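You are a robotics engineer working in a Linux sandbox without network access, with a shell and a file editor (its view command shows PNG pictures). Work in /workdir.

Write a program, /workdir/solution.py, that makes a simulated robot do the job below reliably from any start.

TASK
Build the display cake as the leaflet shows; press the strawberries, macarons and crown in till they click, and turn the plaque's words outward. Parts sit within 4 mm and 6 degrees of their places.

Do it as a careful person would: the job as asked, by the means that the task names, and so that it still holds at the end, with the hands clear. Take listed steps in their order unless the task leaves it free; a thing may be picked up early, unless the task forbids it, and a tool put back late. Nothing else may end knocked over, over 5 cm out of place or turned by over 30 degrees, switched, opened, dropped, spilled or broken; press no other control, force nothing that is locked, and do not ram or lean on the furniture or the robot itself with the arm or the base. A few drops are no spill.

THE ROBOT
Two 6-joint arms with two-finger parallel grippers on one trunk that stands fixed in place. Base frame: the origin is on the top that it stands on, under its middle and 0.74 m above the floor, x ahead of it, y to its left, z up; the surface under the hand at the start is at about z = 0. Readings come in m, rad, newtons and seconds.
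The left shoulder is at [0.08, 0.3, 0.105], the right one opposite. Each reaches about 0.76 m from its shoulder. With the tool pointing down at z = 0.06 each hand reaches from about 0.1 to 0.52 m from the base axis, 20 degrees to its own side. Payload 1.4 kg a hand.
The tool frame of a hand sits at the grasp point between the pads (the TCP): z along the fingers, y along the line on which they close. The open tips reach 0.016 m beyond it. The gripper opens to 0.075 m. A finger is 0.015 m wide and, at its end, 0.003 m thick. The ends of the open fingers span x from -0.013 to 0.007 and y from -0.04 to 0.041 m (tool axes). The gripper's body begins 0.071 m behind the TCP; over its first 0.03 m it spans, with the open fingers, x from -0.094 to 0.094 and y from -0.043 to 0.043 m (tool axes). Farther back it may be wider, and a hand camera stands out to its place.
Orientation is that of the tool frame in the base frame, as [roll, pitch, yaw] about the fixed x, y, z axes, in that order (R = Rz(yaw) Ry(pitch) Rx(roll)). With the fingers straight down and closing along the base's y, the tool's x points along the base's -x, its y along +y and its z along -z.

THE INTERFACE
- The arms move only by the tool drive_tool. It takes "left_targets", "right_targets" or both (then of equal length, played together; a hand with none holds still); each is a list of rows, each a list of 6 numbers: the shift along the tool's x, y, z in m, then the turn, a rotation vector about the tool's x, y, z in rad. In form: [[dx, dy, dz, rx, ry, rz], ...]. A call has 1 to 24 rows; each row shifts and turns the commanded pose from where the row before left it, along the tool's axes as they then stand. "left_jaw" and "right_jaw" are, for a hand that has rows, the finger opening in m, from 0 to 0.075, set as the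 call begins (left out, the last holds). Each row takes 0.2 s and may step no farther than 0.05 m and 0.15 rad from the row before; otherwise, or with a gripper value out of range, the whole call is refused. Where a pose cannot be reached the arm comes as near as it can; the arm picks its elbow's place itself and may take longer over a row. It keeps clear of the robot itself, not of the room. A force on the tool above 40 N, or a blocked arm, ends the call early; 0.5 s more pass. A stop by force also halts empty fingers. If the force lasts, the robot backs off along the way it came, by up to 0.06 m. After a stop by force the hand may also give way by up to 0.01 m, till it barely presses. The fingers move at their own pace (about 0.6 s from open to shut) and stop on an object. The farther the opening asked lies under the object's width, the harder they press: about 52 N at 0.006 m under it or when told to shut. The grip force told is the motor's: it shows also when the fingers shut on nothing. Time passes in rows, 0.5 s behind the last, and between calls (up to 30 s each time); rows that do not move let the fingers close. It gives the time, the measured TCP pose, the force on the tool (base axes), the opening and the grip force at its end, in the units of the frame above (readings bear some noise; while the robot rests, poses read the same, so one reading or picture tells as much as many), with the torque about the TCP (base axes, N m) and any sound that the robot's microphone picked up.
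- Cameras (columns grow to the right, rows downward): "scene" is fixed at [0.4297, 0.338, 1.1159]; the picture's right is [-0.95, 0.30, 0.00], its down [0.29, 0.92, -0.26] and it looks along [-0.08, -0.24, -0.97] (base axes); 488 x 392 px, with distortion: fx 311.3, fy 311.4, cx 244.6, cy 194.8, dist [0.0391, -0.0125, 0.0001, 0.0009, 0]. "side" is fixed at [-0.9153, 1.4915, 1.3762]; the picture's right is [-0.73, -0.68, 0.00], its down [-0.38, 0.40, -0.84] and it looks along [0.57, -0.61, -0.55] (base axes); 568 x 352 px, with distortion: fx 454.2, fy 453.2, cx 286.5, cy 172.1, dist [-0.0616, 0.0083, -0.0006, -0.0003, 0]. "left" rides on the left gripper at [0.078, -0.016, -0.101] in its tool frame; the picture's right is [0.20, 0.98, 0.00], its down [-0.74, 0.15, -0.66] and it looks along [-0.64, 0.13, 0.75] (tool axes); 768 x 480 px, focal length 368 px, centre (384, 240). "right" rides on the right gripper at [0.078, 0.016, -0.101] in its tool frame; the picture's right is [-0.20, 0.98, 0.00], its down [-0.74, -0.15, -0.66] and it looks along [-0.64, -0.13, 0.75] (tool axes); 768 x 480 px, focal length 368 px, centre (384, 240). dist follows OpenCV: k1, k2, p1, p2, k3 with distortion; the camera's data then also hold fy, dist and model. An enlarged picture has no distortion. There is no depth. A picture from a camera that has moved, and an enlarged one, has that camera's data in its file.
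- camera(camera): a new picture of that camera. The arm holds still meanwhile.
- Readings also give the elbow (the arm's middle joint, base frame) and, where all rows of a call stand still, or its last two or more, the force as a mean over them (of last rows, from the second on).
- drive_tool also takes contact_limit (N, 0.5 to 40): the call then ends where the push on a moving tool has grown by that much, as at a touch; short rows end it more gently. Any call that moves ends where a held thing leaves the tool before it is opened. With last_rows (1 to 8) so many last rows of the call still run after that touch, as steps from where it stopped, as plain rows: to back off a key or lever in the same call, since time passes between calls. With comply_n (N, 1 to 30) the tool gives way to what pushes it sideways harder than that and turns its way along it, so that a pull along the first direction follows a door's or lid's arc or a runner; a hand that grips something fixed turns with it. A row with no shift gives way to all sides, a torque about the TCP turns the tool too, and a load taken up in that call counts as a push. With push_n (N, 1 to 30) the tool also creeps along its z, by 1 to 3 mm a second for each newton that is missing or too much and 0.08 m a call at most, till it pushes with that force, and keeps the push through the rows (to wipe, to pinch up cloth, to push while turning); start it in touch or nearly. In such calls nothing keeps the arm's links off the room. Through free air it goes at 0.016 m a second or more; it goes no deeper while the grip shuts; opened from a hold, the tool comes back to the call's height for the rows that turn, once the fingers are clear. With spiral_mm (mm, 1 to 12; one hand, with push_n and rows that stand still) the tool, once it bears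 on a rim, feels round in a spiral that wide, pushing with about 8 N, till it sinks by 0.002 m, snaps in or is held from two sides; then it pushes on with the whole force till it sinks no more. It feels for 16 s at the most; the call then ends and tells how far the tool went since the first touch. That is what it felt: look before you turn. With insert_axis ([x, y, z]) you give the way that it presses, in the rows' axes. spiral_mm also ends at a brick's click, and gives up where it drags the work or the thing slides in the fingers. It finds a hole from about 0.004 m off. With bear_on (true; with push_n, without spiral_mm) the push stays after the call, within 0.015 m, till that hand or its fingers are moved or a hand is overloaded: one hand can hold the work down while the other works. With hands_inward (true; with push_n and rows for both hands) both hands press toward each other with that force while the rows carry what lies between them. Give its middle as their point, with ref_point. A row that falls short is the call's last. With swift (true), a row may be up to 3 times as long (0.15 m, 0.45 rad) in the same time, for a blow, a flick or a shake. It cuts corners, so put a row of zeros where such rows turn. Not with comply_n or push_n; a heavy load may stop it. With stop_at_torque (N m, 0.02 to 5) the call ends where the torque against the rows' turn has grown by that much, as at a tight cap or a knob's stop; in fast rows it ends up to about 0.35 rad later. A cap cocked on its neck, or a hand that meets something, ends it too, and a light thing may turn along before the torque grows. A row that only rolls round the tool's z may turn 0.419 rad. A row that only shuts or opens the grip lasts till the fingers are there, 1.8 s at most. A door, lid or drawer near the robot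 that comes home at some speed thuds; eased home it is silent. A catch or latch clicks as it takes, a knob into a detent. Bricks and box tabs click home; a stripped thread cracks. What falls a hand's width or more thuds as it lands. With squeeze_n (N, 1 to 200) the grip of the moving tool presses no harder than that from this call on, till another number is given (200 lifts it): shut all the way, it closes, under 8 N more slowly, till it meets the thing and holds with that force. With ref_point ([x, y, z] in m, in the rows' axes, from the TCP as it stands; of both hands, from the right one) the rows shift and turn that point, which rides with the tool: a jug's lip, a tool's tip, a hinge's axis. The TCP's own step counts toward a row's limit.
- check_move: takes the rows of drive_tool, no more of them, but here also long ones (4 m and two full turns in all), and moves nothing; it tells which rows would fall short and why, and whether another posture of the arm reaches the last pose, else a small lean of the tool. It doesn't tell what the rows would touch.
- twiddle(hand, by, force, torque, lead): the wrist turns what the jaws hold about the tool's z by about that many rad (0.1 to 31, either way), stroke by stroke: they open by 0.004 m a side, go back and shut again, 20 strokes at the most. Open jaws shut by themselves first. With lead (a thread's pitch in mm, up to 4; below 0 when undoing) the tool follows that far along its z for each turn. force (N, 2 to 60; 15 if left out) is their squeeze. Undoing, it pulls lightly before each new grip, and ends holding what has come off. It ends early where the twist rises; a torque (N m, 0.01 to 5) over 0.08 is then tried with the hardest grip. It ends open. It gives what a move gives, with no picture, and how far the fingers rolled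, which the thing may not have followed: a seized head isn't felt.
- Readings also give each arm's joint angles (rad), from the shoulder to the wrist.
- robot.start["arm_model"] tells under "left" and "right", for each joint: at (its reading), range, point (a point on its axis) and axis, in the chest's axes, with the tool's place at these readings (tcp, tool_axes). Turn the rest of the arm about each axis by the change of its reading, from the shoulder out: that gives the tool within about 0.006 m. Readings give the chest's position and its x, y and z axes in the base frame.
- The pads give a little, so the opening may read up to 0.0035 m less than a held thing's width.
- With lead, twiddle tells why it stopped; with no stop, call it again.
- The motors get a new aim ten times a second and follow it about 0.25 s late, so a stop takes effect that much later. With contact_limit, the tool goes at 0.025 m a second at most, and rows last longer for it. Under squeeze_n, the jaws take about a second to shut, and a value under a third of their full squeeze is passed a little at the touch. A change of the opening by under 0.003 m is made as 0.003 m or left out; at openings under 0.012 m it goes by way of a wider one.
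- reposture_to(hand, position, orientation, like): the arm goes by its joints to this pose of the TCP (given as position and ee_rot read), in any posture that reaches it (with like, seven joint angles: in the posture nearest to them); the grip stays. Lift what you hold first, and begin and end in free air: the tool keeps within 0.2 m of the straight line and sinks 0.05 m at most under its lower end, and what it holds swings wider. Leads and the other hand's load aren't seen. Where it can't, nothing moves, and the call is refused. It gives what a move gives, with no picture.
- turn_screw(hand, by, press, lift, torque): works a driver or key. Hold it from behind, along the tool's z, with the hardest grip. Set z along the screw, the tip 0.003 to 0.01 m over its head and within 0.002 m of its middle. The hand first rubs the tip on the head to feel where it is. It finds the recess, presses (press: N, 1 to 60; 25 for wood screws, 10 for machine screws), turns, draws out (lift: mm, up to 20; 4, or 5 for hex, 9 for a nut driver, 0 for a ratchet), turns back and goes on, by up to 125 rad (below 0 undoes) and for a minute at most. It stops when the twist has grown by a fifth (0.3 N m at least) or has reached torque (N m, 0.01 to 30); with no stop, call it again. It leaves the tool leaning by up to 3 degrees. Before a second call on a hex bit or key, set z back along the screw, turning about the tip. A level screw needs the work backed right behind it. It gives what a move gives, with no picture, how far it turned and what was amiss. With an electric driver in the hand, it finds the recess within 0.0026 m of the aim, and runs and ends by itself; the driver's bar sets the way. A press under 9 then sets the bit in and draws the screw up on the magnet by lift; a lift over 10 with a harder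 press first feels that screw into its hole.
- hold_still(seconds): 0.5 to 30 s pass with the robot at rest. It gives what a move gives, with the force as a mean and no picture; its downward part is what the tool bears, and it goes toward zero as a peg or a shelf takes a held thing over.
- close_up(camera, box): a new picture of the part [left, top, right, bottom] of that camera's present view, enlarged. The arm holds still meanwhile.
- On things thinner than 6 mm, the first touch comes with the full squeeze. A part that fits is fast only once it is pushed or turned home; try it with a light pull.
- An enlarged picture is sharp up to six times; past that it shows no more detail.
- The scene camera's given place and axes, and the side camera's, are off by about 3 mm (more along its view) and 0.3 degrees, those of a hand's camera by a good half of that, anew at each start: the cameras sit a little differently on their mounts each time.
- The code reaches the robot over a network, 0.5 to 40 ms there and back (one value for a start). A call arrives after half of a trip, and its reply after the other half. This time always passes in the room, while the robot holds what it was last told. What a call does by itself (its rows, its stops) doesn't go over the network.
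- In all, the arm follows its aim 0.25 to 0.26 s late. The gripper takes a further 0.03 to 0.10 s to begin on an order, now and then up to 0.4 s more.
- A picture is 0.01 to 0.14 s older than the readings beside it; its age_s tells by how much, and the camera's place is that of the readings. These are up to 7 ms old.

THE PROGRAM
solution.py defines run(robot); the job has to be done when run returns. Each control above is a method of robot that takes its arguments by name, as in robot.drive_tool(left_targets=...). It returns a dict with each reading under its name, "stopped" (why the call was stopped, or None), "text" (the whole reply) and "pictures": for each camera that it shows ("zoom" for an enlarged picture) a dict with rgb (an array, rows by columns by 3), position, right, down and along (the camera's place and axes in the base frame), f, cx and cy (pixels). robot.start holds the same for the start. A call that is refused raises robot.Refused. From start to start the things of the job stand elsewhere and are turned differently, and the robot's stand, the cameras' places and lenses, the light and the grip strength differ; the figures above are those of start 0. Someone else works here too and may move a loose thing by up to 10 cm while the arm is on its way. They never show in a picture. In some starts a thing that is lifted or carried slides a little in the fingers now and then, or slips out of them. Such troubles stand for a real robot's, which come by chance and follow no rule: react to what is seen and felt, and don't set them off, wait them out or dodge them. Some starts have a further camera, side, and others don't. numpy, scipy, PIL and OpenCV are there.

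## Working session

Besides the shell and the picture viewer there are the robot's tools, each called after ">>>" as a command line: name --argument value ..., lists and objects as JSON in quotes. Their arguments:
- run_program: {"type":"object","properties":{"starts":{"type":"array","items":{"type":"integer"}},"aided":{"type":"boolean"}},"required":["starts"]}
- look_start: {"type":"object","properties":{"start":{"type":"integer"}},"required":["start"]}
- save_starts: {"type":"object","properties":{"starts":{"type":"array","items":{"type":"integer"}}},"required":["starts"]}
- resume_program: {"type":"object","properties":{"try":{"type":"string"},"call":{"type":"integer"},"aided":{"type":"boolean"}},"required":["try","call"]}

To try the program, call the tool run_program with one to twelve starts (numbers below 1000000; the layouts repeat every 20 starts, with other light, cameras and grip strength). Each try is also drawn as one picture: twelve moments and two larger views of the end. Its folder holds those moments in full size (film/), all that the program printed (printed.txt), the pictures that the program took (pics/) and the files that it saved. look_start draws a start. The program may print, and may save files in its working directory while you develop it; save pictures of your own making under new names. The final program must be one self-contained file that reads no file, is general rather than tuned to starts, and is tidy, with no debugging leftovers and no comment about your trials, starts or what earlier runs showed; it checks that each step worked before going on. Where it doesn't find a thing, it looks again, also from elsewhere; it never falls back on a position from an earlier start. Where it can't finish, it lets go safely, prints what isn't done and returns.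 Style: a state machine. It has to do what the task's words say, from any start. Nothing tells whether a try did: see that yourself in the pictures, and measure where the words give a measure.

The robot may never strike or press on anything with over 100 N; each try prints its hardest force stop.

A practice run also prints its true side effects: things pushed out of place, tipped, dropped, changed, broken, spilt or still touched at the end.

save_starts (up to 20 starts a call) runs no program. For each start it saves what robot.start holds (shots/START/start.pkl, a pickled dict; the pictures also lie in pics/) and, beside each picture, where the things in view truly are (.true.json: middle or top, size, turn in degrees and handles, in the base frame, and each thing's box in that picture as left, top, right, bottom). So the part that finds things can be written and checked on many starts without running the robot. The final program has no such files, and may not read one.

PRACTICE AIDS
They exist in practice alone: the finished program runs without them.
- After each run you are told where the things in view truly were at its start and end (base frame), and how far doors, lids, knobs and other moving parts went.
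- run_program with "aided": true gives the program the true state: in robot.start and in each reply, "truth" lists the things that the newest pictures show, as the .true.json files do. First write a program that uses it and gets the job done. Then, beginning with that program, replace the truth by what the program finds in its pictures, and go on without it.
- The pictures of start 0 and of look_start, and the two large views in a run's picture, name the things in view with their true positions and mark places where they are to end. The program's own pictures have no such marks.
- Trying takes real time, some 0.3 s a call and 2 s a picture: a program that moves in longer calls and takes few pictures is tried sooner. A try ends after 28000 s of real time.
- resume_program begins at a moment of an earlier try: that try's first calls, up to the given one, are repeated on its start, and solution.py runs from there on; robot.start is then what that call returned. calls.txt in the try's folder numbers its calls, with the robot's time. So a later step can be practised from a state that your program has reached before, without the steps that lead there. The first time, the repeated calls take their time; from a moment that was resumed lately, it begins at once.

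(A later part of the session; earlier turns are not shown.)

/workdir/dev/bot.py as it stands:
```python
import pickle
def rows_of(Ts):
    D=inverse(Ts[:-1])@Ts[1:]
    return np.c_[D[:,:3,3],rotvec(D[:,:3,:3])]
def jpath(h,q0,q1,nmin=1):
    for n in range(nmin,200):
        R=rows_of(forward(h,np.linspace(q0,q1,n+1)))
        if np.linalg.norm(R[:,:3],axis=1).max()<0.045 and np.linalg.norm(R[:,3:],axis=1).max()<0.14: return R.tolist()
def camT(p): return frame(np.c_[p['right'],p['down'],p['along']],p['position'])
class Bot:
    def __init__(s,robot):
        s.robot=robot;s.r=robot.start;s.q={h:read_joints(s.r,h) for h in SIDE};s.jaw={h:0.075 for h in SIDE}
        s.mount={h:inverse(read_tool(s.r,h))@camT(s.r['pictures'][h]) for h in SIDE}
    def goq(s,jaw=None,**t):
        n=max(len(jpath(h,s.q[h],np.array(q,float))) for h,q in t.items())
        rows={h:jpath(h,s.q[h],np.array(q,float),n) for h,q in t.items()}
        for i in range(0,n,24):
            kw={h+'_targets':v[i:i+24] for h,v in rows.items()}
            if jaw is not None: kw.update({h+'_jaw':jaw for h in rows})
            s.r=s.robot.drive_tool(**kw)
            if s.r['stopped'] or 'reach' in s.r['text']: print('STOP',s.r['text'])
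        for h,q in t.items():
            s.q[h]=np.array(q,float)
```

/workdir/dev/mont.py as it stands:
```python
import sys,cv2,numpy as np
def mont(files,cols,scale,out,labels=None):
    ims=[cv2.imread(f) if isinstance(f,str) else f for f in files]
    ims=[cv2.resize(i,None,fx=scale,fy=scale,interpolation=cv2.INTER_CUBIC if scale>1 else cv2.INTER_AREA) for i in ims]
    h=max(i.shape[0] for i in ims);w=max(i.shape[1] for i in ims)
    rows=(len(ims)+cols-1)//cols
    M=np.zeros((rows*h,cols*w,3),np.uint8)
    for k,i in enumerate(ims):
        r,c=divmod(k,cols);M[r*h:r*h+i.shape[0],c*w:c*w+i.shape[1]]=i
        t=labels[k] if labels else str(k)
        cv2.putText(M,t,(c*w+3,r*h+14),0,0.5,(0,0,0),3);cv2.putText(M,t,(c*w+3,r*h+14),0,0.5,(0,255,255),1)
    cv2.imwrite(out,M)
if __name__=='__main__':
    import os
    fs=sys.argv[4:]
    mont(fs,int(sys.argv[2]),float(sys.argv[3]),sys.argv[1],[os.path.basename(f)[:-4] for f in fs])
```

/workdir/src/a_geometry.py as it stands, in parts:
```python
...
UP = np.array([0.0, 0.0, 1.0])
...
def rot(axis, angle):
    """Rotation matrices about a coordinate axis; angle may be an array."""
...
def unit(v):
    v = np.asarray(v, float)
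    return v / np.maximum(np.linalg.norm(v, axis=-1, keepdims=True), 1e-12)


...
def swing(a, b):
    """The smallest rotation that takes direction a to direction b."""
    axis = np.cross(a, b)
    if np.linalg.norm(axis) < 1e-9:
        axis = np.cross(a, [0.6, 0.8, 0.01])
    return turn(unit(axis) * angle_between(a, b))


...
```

View /workdir/view/a.png

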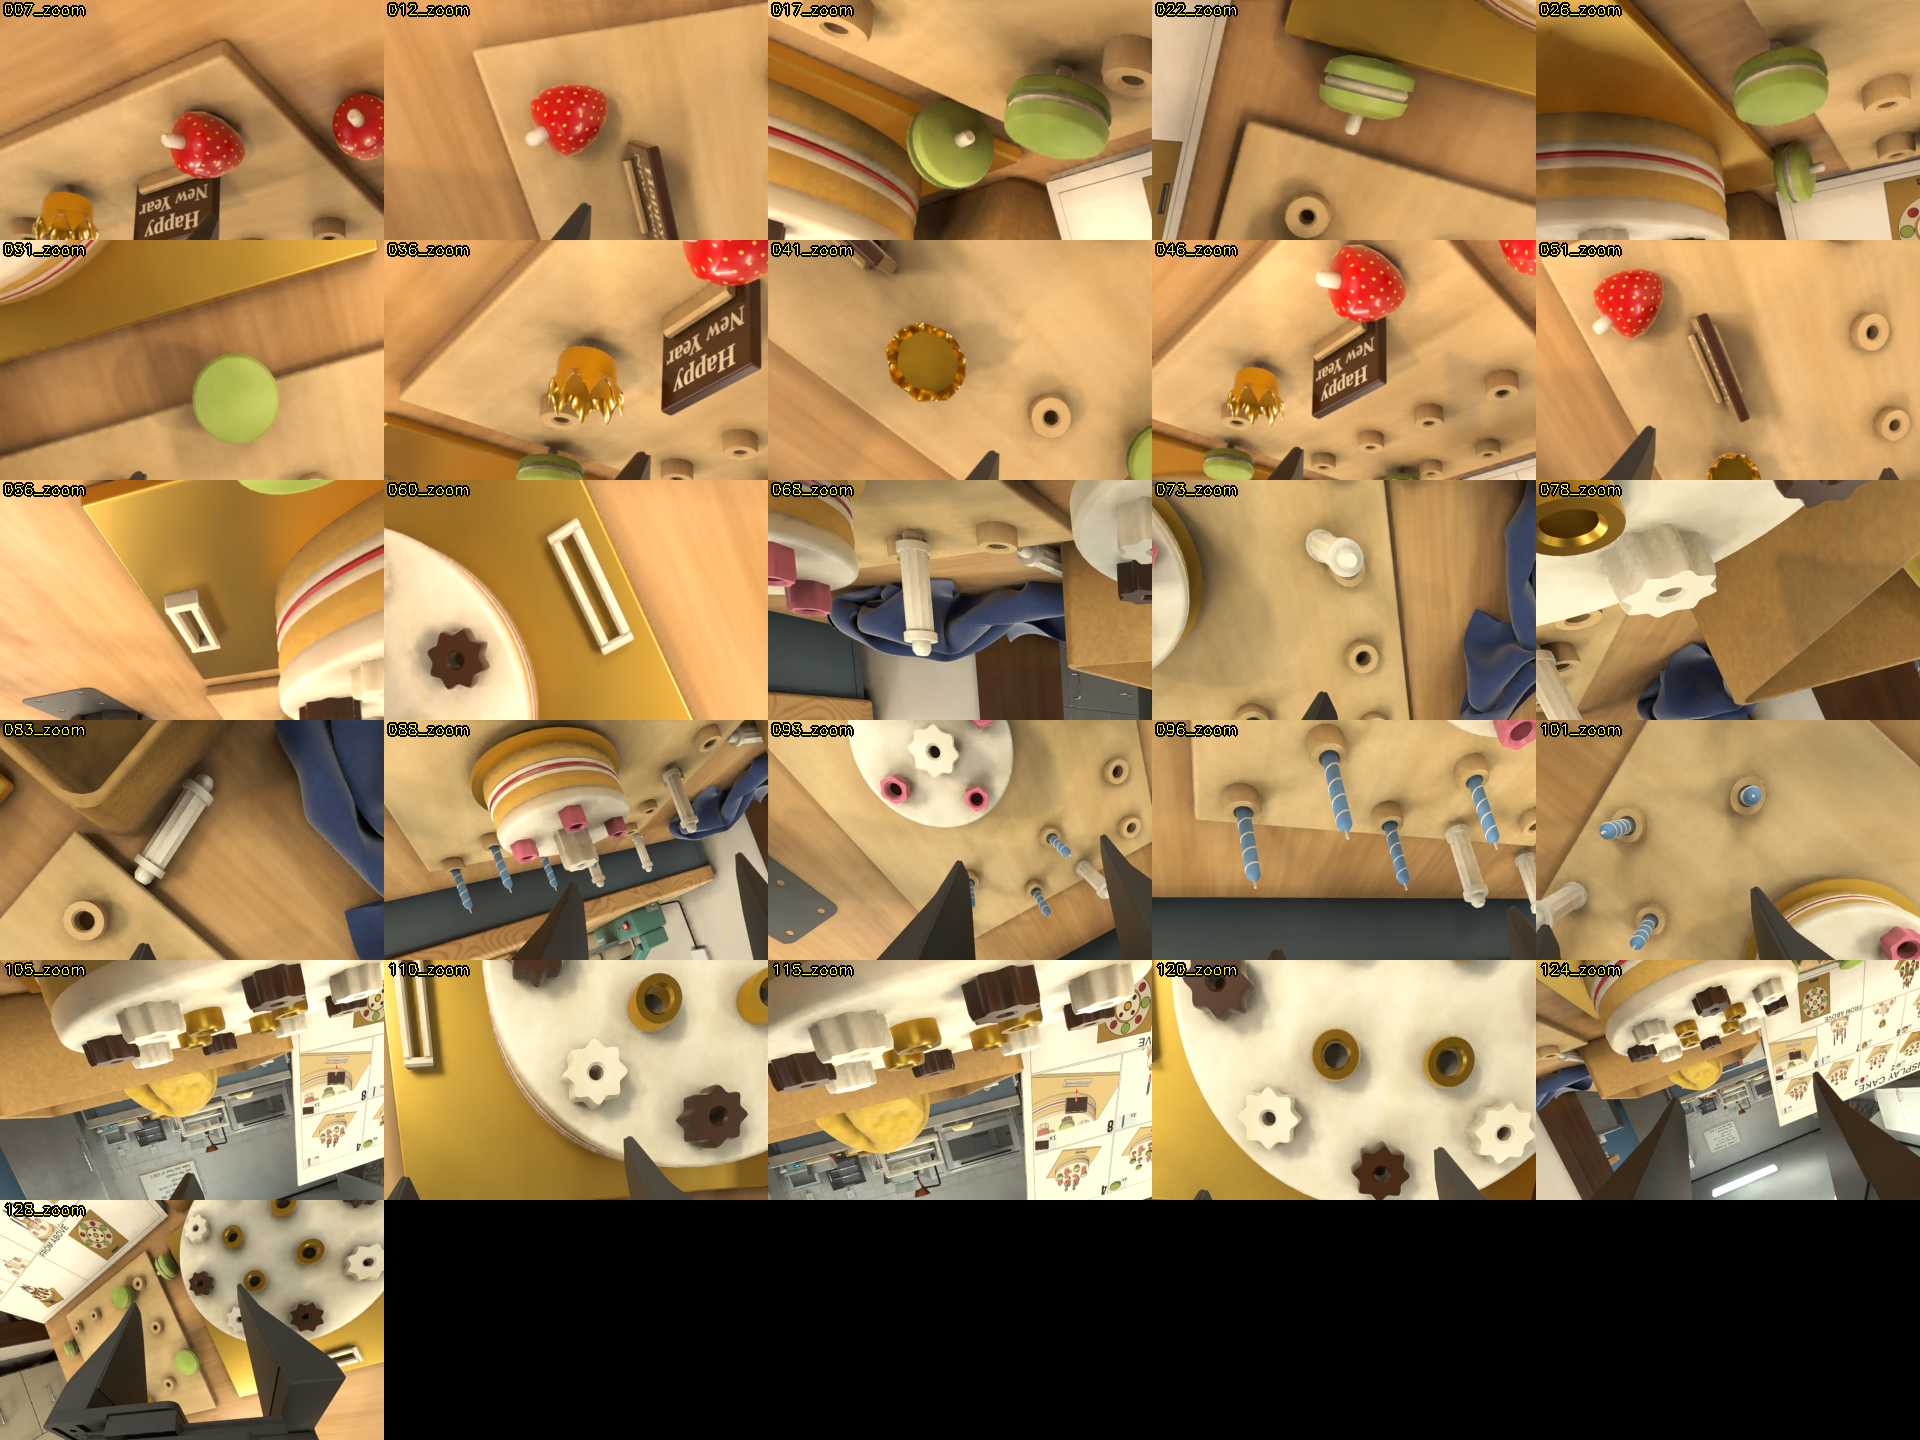

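```bash
cd /workdir; cat > dev/t4.py <<'E'
import pickle,sys
sys.path.insert(0,'dev')
exec(open('src/a_geometry.py').read());exec(open('dev/bot.py').read())
from mont import mont
data,tr,mount=pickle.load(open('runs/008_start8/geo.pkl','rb'))
def rect(z,uv,dist,half,ang=0,N=640,step=5):
    d=unit([(uv[0]-z['cx'])/z['f'],(uv[1]-z['cy'])/z['f'],1]);R=swing(UP,d)@rot(2,np.radians(ang))
    U,V=np.meshgrid(np.linspace(-half,half,N),np.linspace(-half,half,N))
    P=np.stack([U,V,0*U+dist],-1)@R.T
    im=cv2.remap(z['rgb'][...,::-1].copy(),(z['cx']+z['f']*P[...,0]/P[...,2]).astype('f4'),(z['cy']+z['f']*P[...,1]/P[...,2]).astype('f4'),cv2.INTER_CUBIC)
    o=im.copy()
    for k in range(-int(half*1000)//step*step,int(half*1000)+1,step):
        x=int((k/1000+half)/(2*half)*(N-1));c=(255,0,0) if k else (0,0,0)
        cv2.line(o,(x,0),(x,N),c);cv2.line(o,(0,x),(N,x),c)
        cv2.putText(im,str(k),(x+1,N-4),0,0.4,(0,0,0));cv2.putText(im,str(k),(1,x-2),0,0.4,(0,0,0))
    return cv2.addWeighted(im,0.7,o,0.3,0)
if __name__=='__main__':
  ims=[]
  for i,uv,half,ang in ((1,(368,240),0.028,55),(3,(430,180),0.025,10),(6,(405,280),0.025,0),(15,(430,220),0.04,33),(18,(190,230),0.035,-10),(11,(410,215),0.04,-27)):
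    d=data[i];dist=np.linalg.norm(d['X']-d['pic']['position']);print(d['name'],dist,unit(d['pic']['position']-d['X'])[2])
    ims.append(rect(d['zoom'],uv,dist,half,ang))
  mont(ims,3,1,'view/a.png')
E
python3 dev/t4.py
```

```text
straw 0.22943083925226793 0.9933276657259458
macedge 0.2649452207532719 0.9994518838541074
crown 0.3152791461546418 0.4836983411684324
pillarl 0.28187474168502574 0.9798678602733165
candle 0.24647535373744775 0.6670038099432991
holder 0.3046746747776074 0.996800932738112
```

View /workdir/view/a.png

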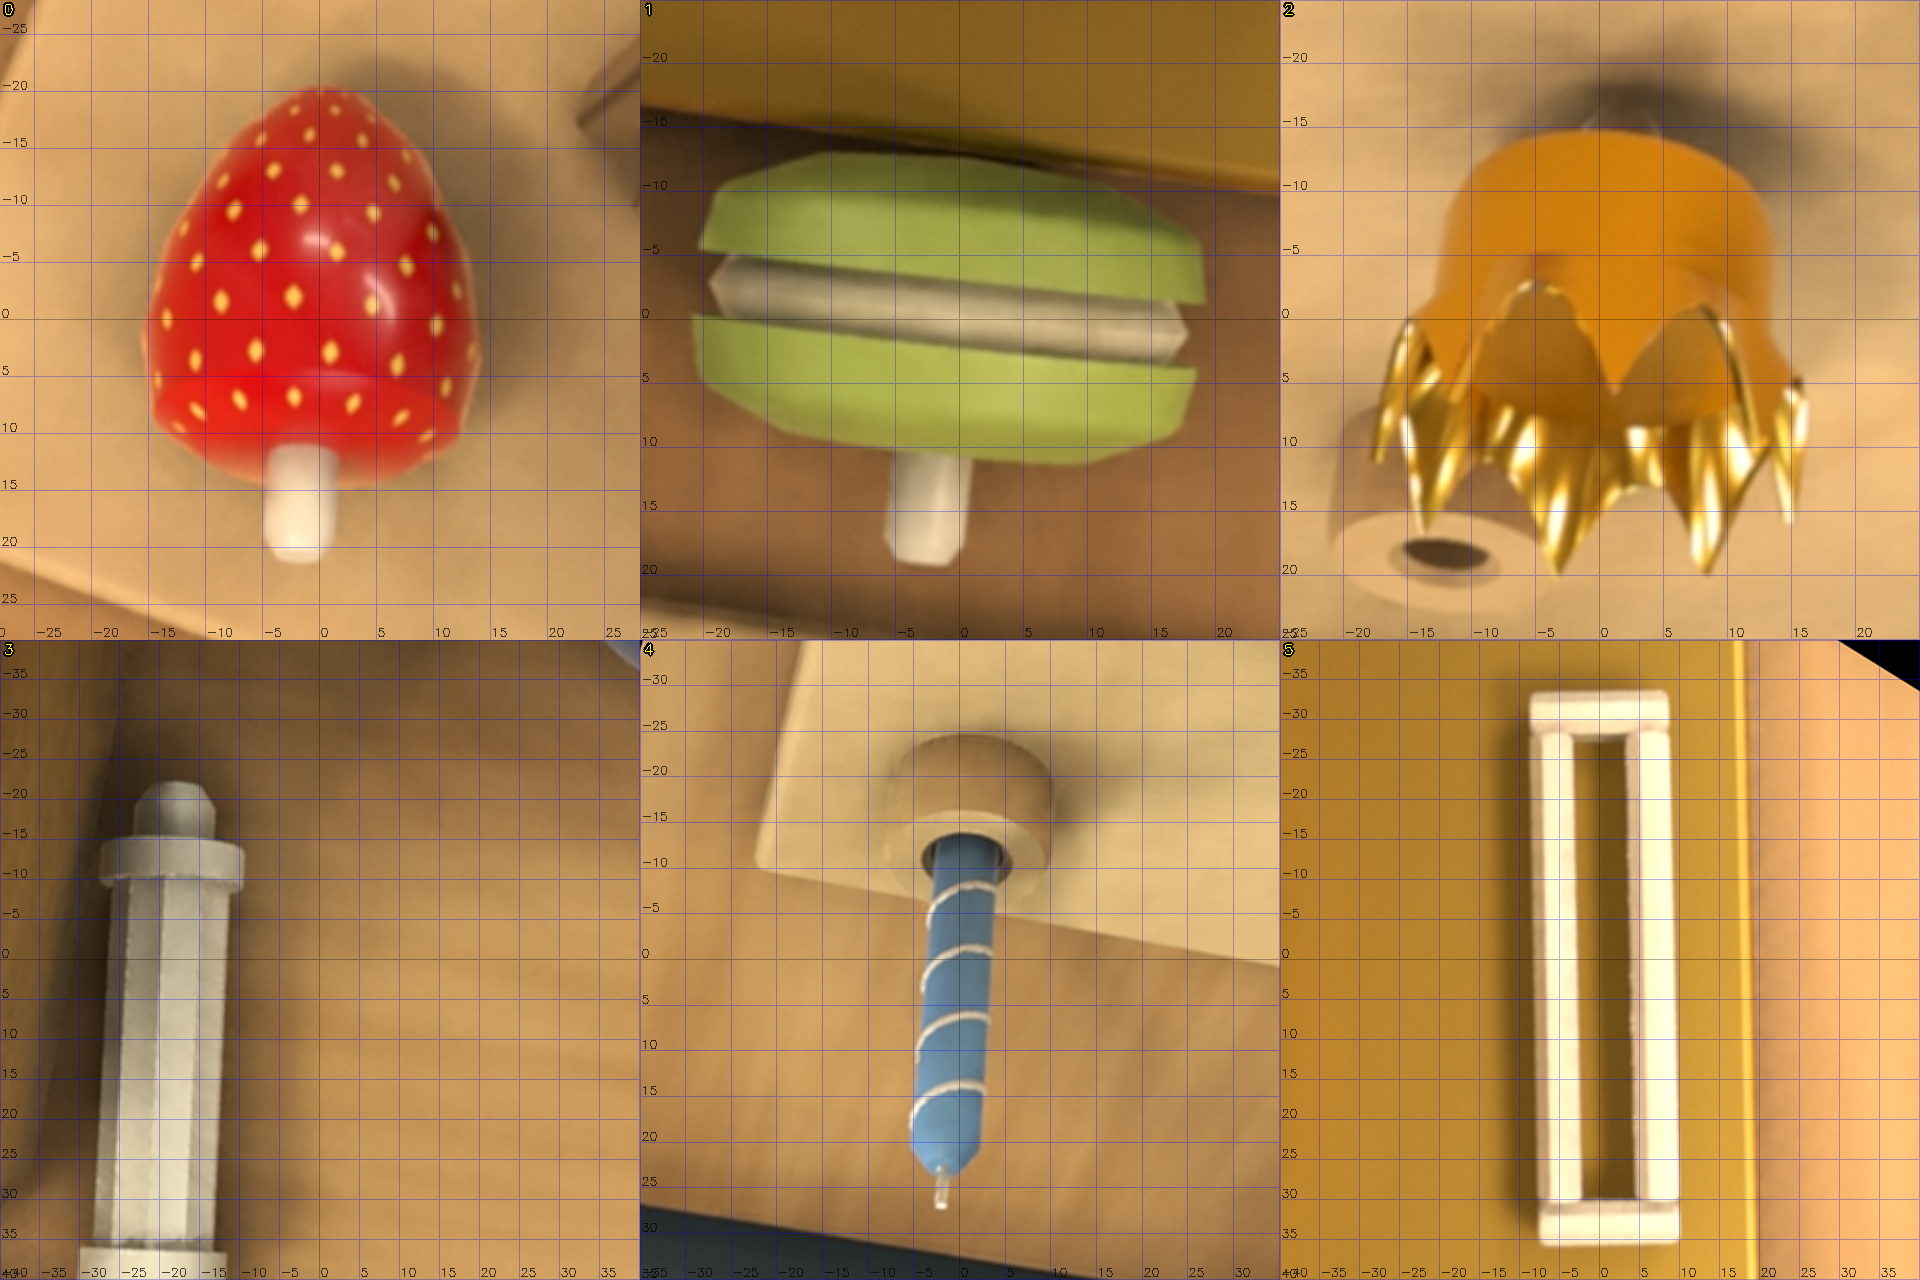

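```bash
cd /workdir
cat > dev/t5.py <<'E'
exec(open('dev/t4.py').read().split("if __name__")[0])
ims=[]
for i,uv,half,ang,dd in ((21,(420,225),0.022,0,0),(23,(370,190),0.022,0,0),(17,(335,65),0.06,0,-0.025),(16,(340,160),0.075,168,0),(22,(330,170),0.06,166,0),(6,(660,200),0.04,180,0)):
    d=data[i];dist=np.linalg.norm(d['X']-d['pic']['position'])+dd;print(d['name'],dist,unit(d['pic']['position']-d['X'])[2],d['zoom']['along'],d['pic']['along'],d['zoom']['f'],d['zoom']['cx'])
    ims.append(rect(d['zoom'],uv,dist,half,ang,step=5 if half<0.05 else 10))
mont(ims,3,1,'view/a.png')
for f in glob.glob('shots/*/pics/*.true.json') if 0 else []: pass
E
python3 dev/t5.py; grep -h -o '"name": "model crown"[^}]*' -r shots runs | sort | uniq | head
```

```text
cream 0.19390250222923622 0.9788424482300586 [-0.0933 -0.1154 -0.9889] [-0.0933 -0.1154 -0.9889] 793.3 276.4
gold 0.20779013120361747 0.993791181534251 [-0.1608 -0.3215 -0.9332] [-0.16   -0.3215 -0.9334] 837.4 349.9
tier 0.19303158028138953 0.9906821742117928 [-0.1128 -0.4356 -0.893 ] [-0.1128 -0.4356 -0.893 ] 511.8 533.3
tier 0.2422635961096921 0.4003903250741822 [ 0.365  -0.9305 -0.0323] [ 0.3653 -0.9304 -0.0322] 592.1 551.1
gold 0.24000394816202184 0.14166433619269994 [0.9488 0.1748 0.263 ] [0.9488 0.175  0.263 ] 959.5 536.3
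crown 0.3152791461546418 0.4836983411684324 [ 0.6872 -0.6971 -0.2045] [ 0.6875 -0.6968 -0.2044] 1220.0 852.4
```

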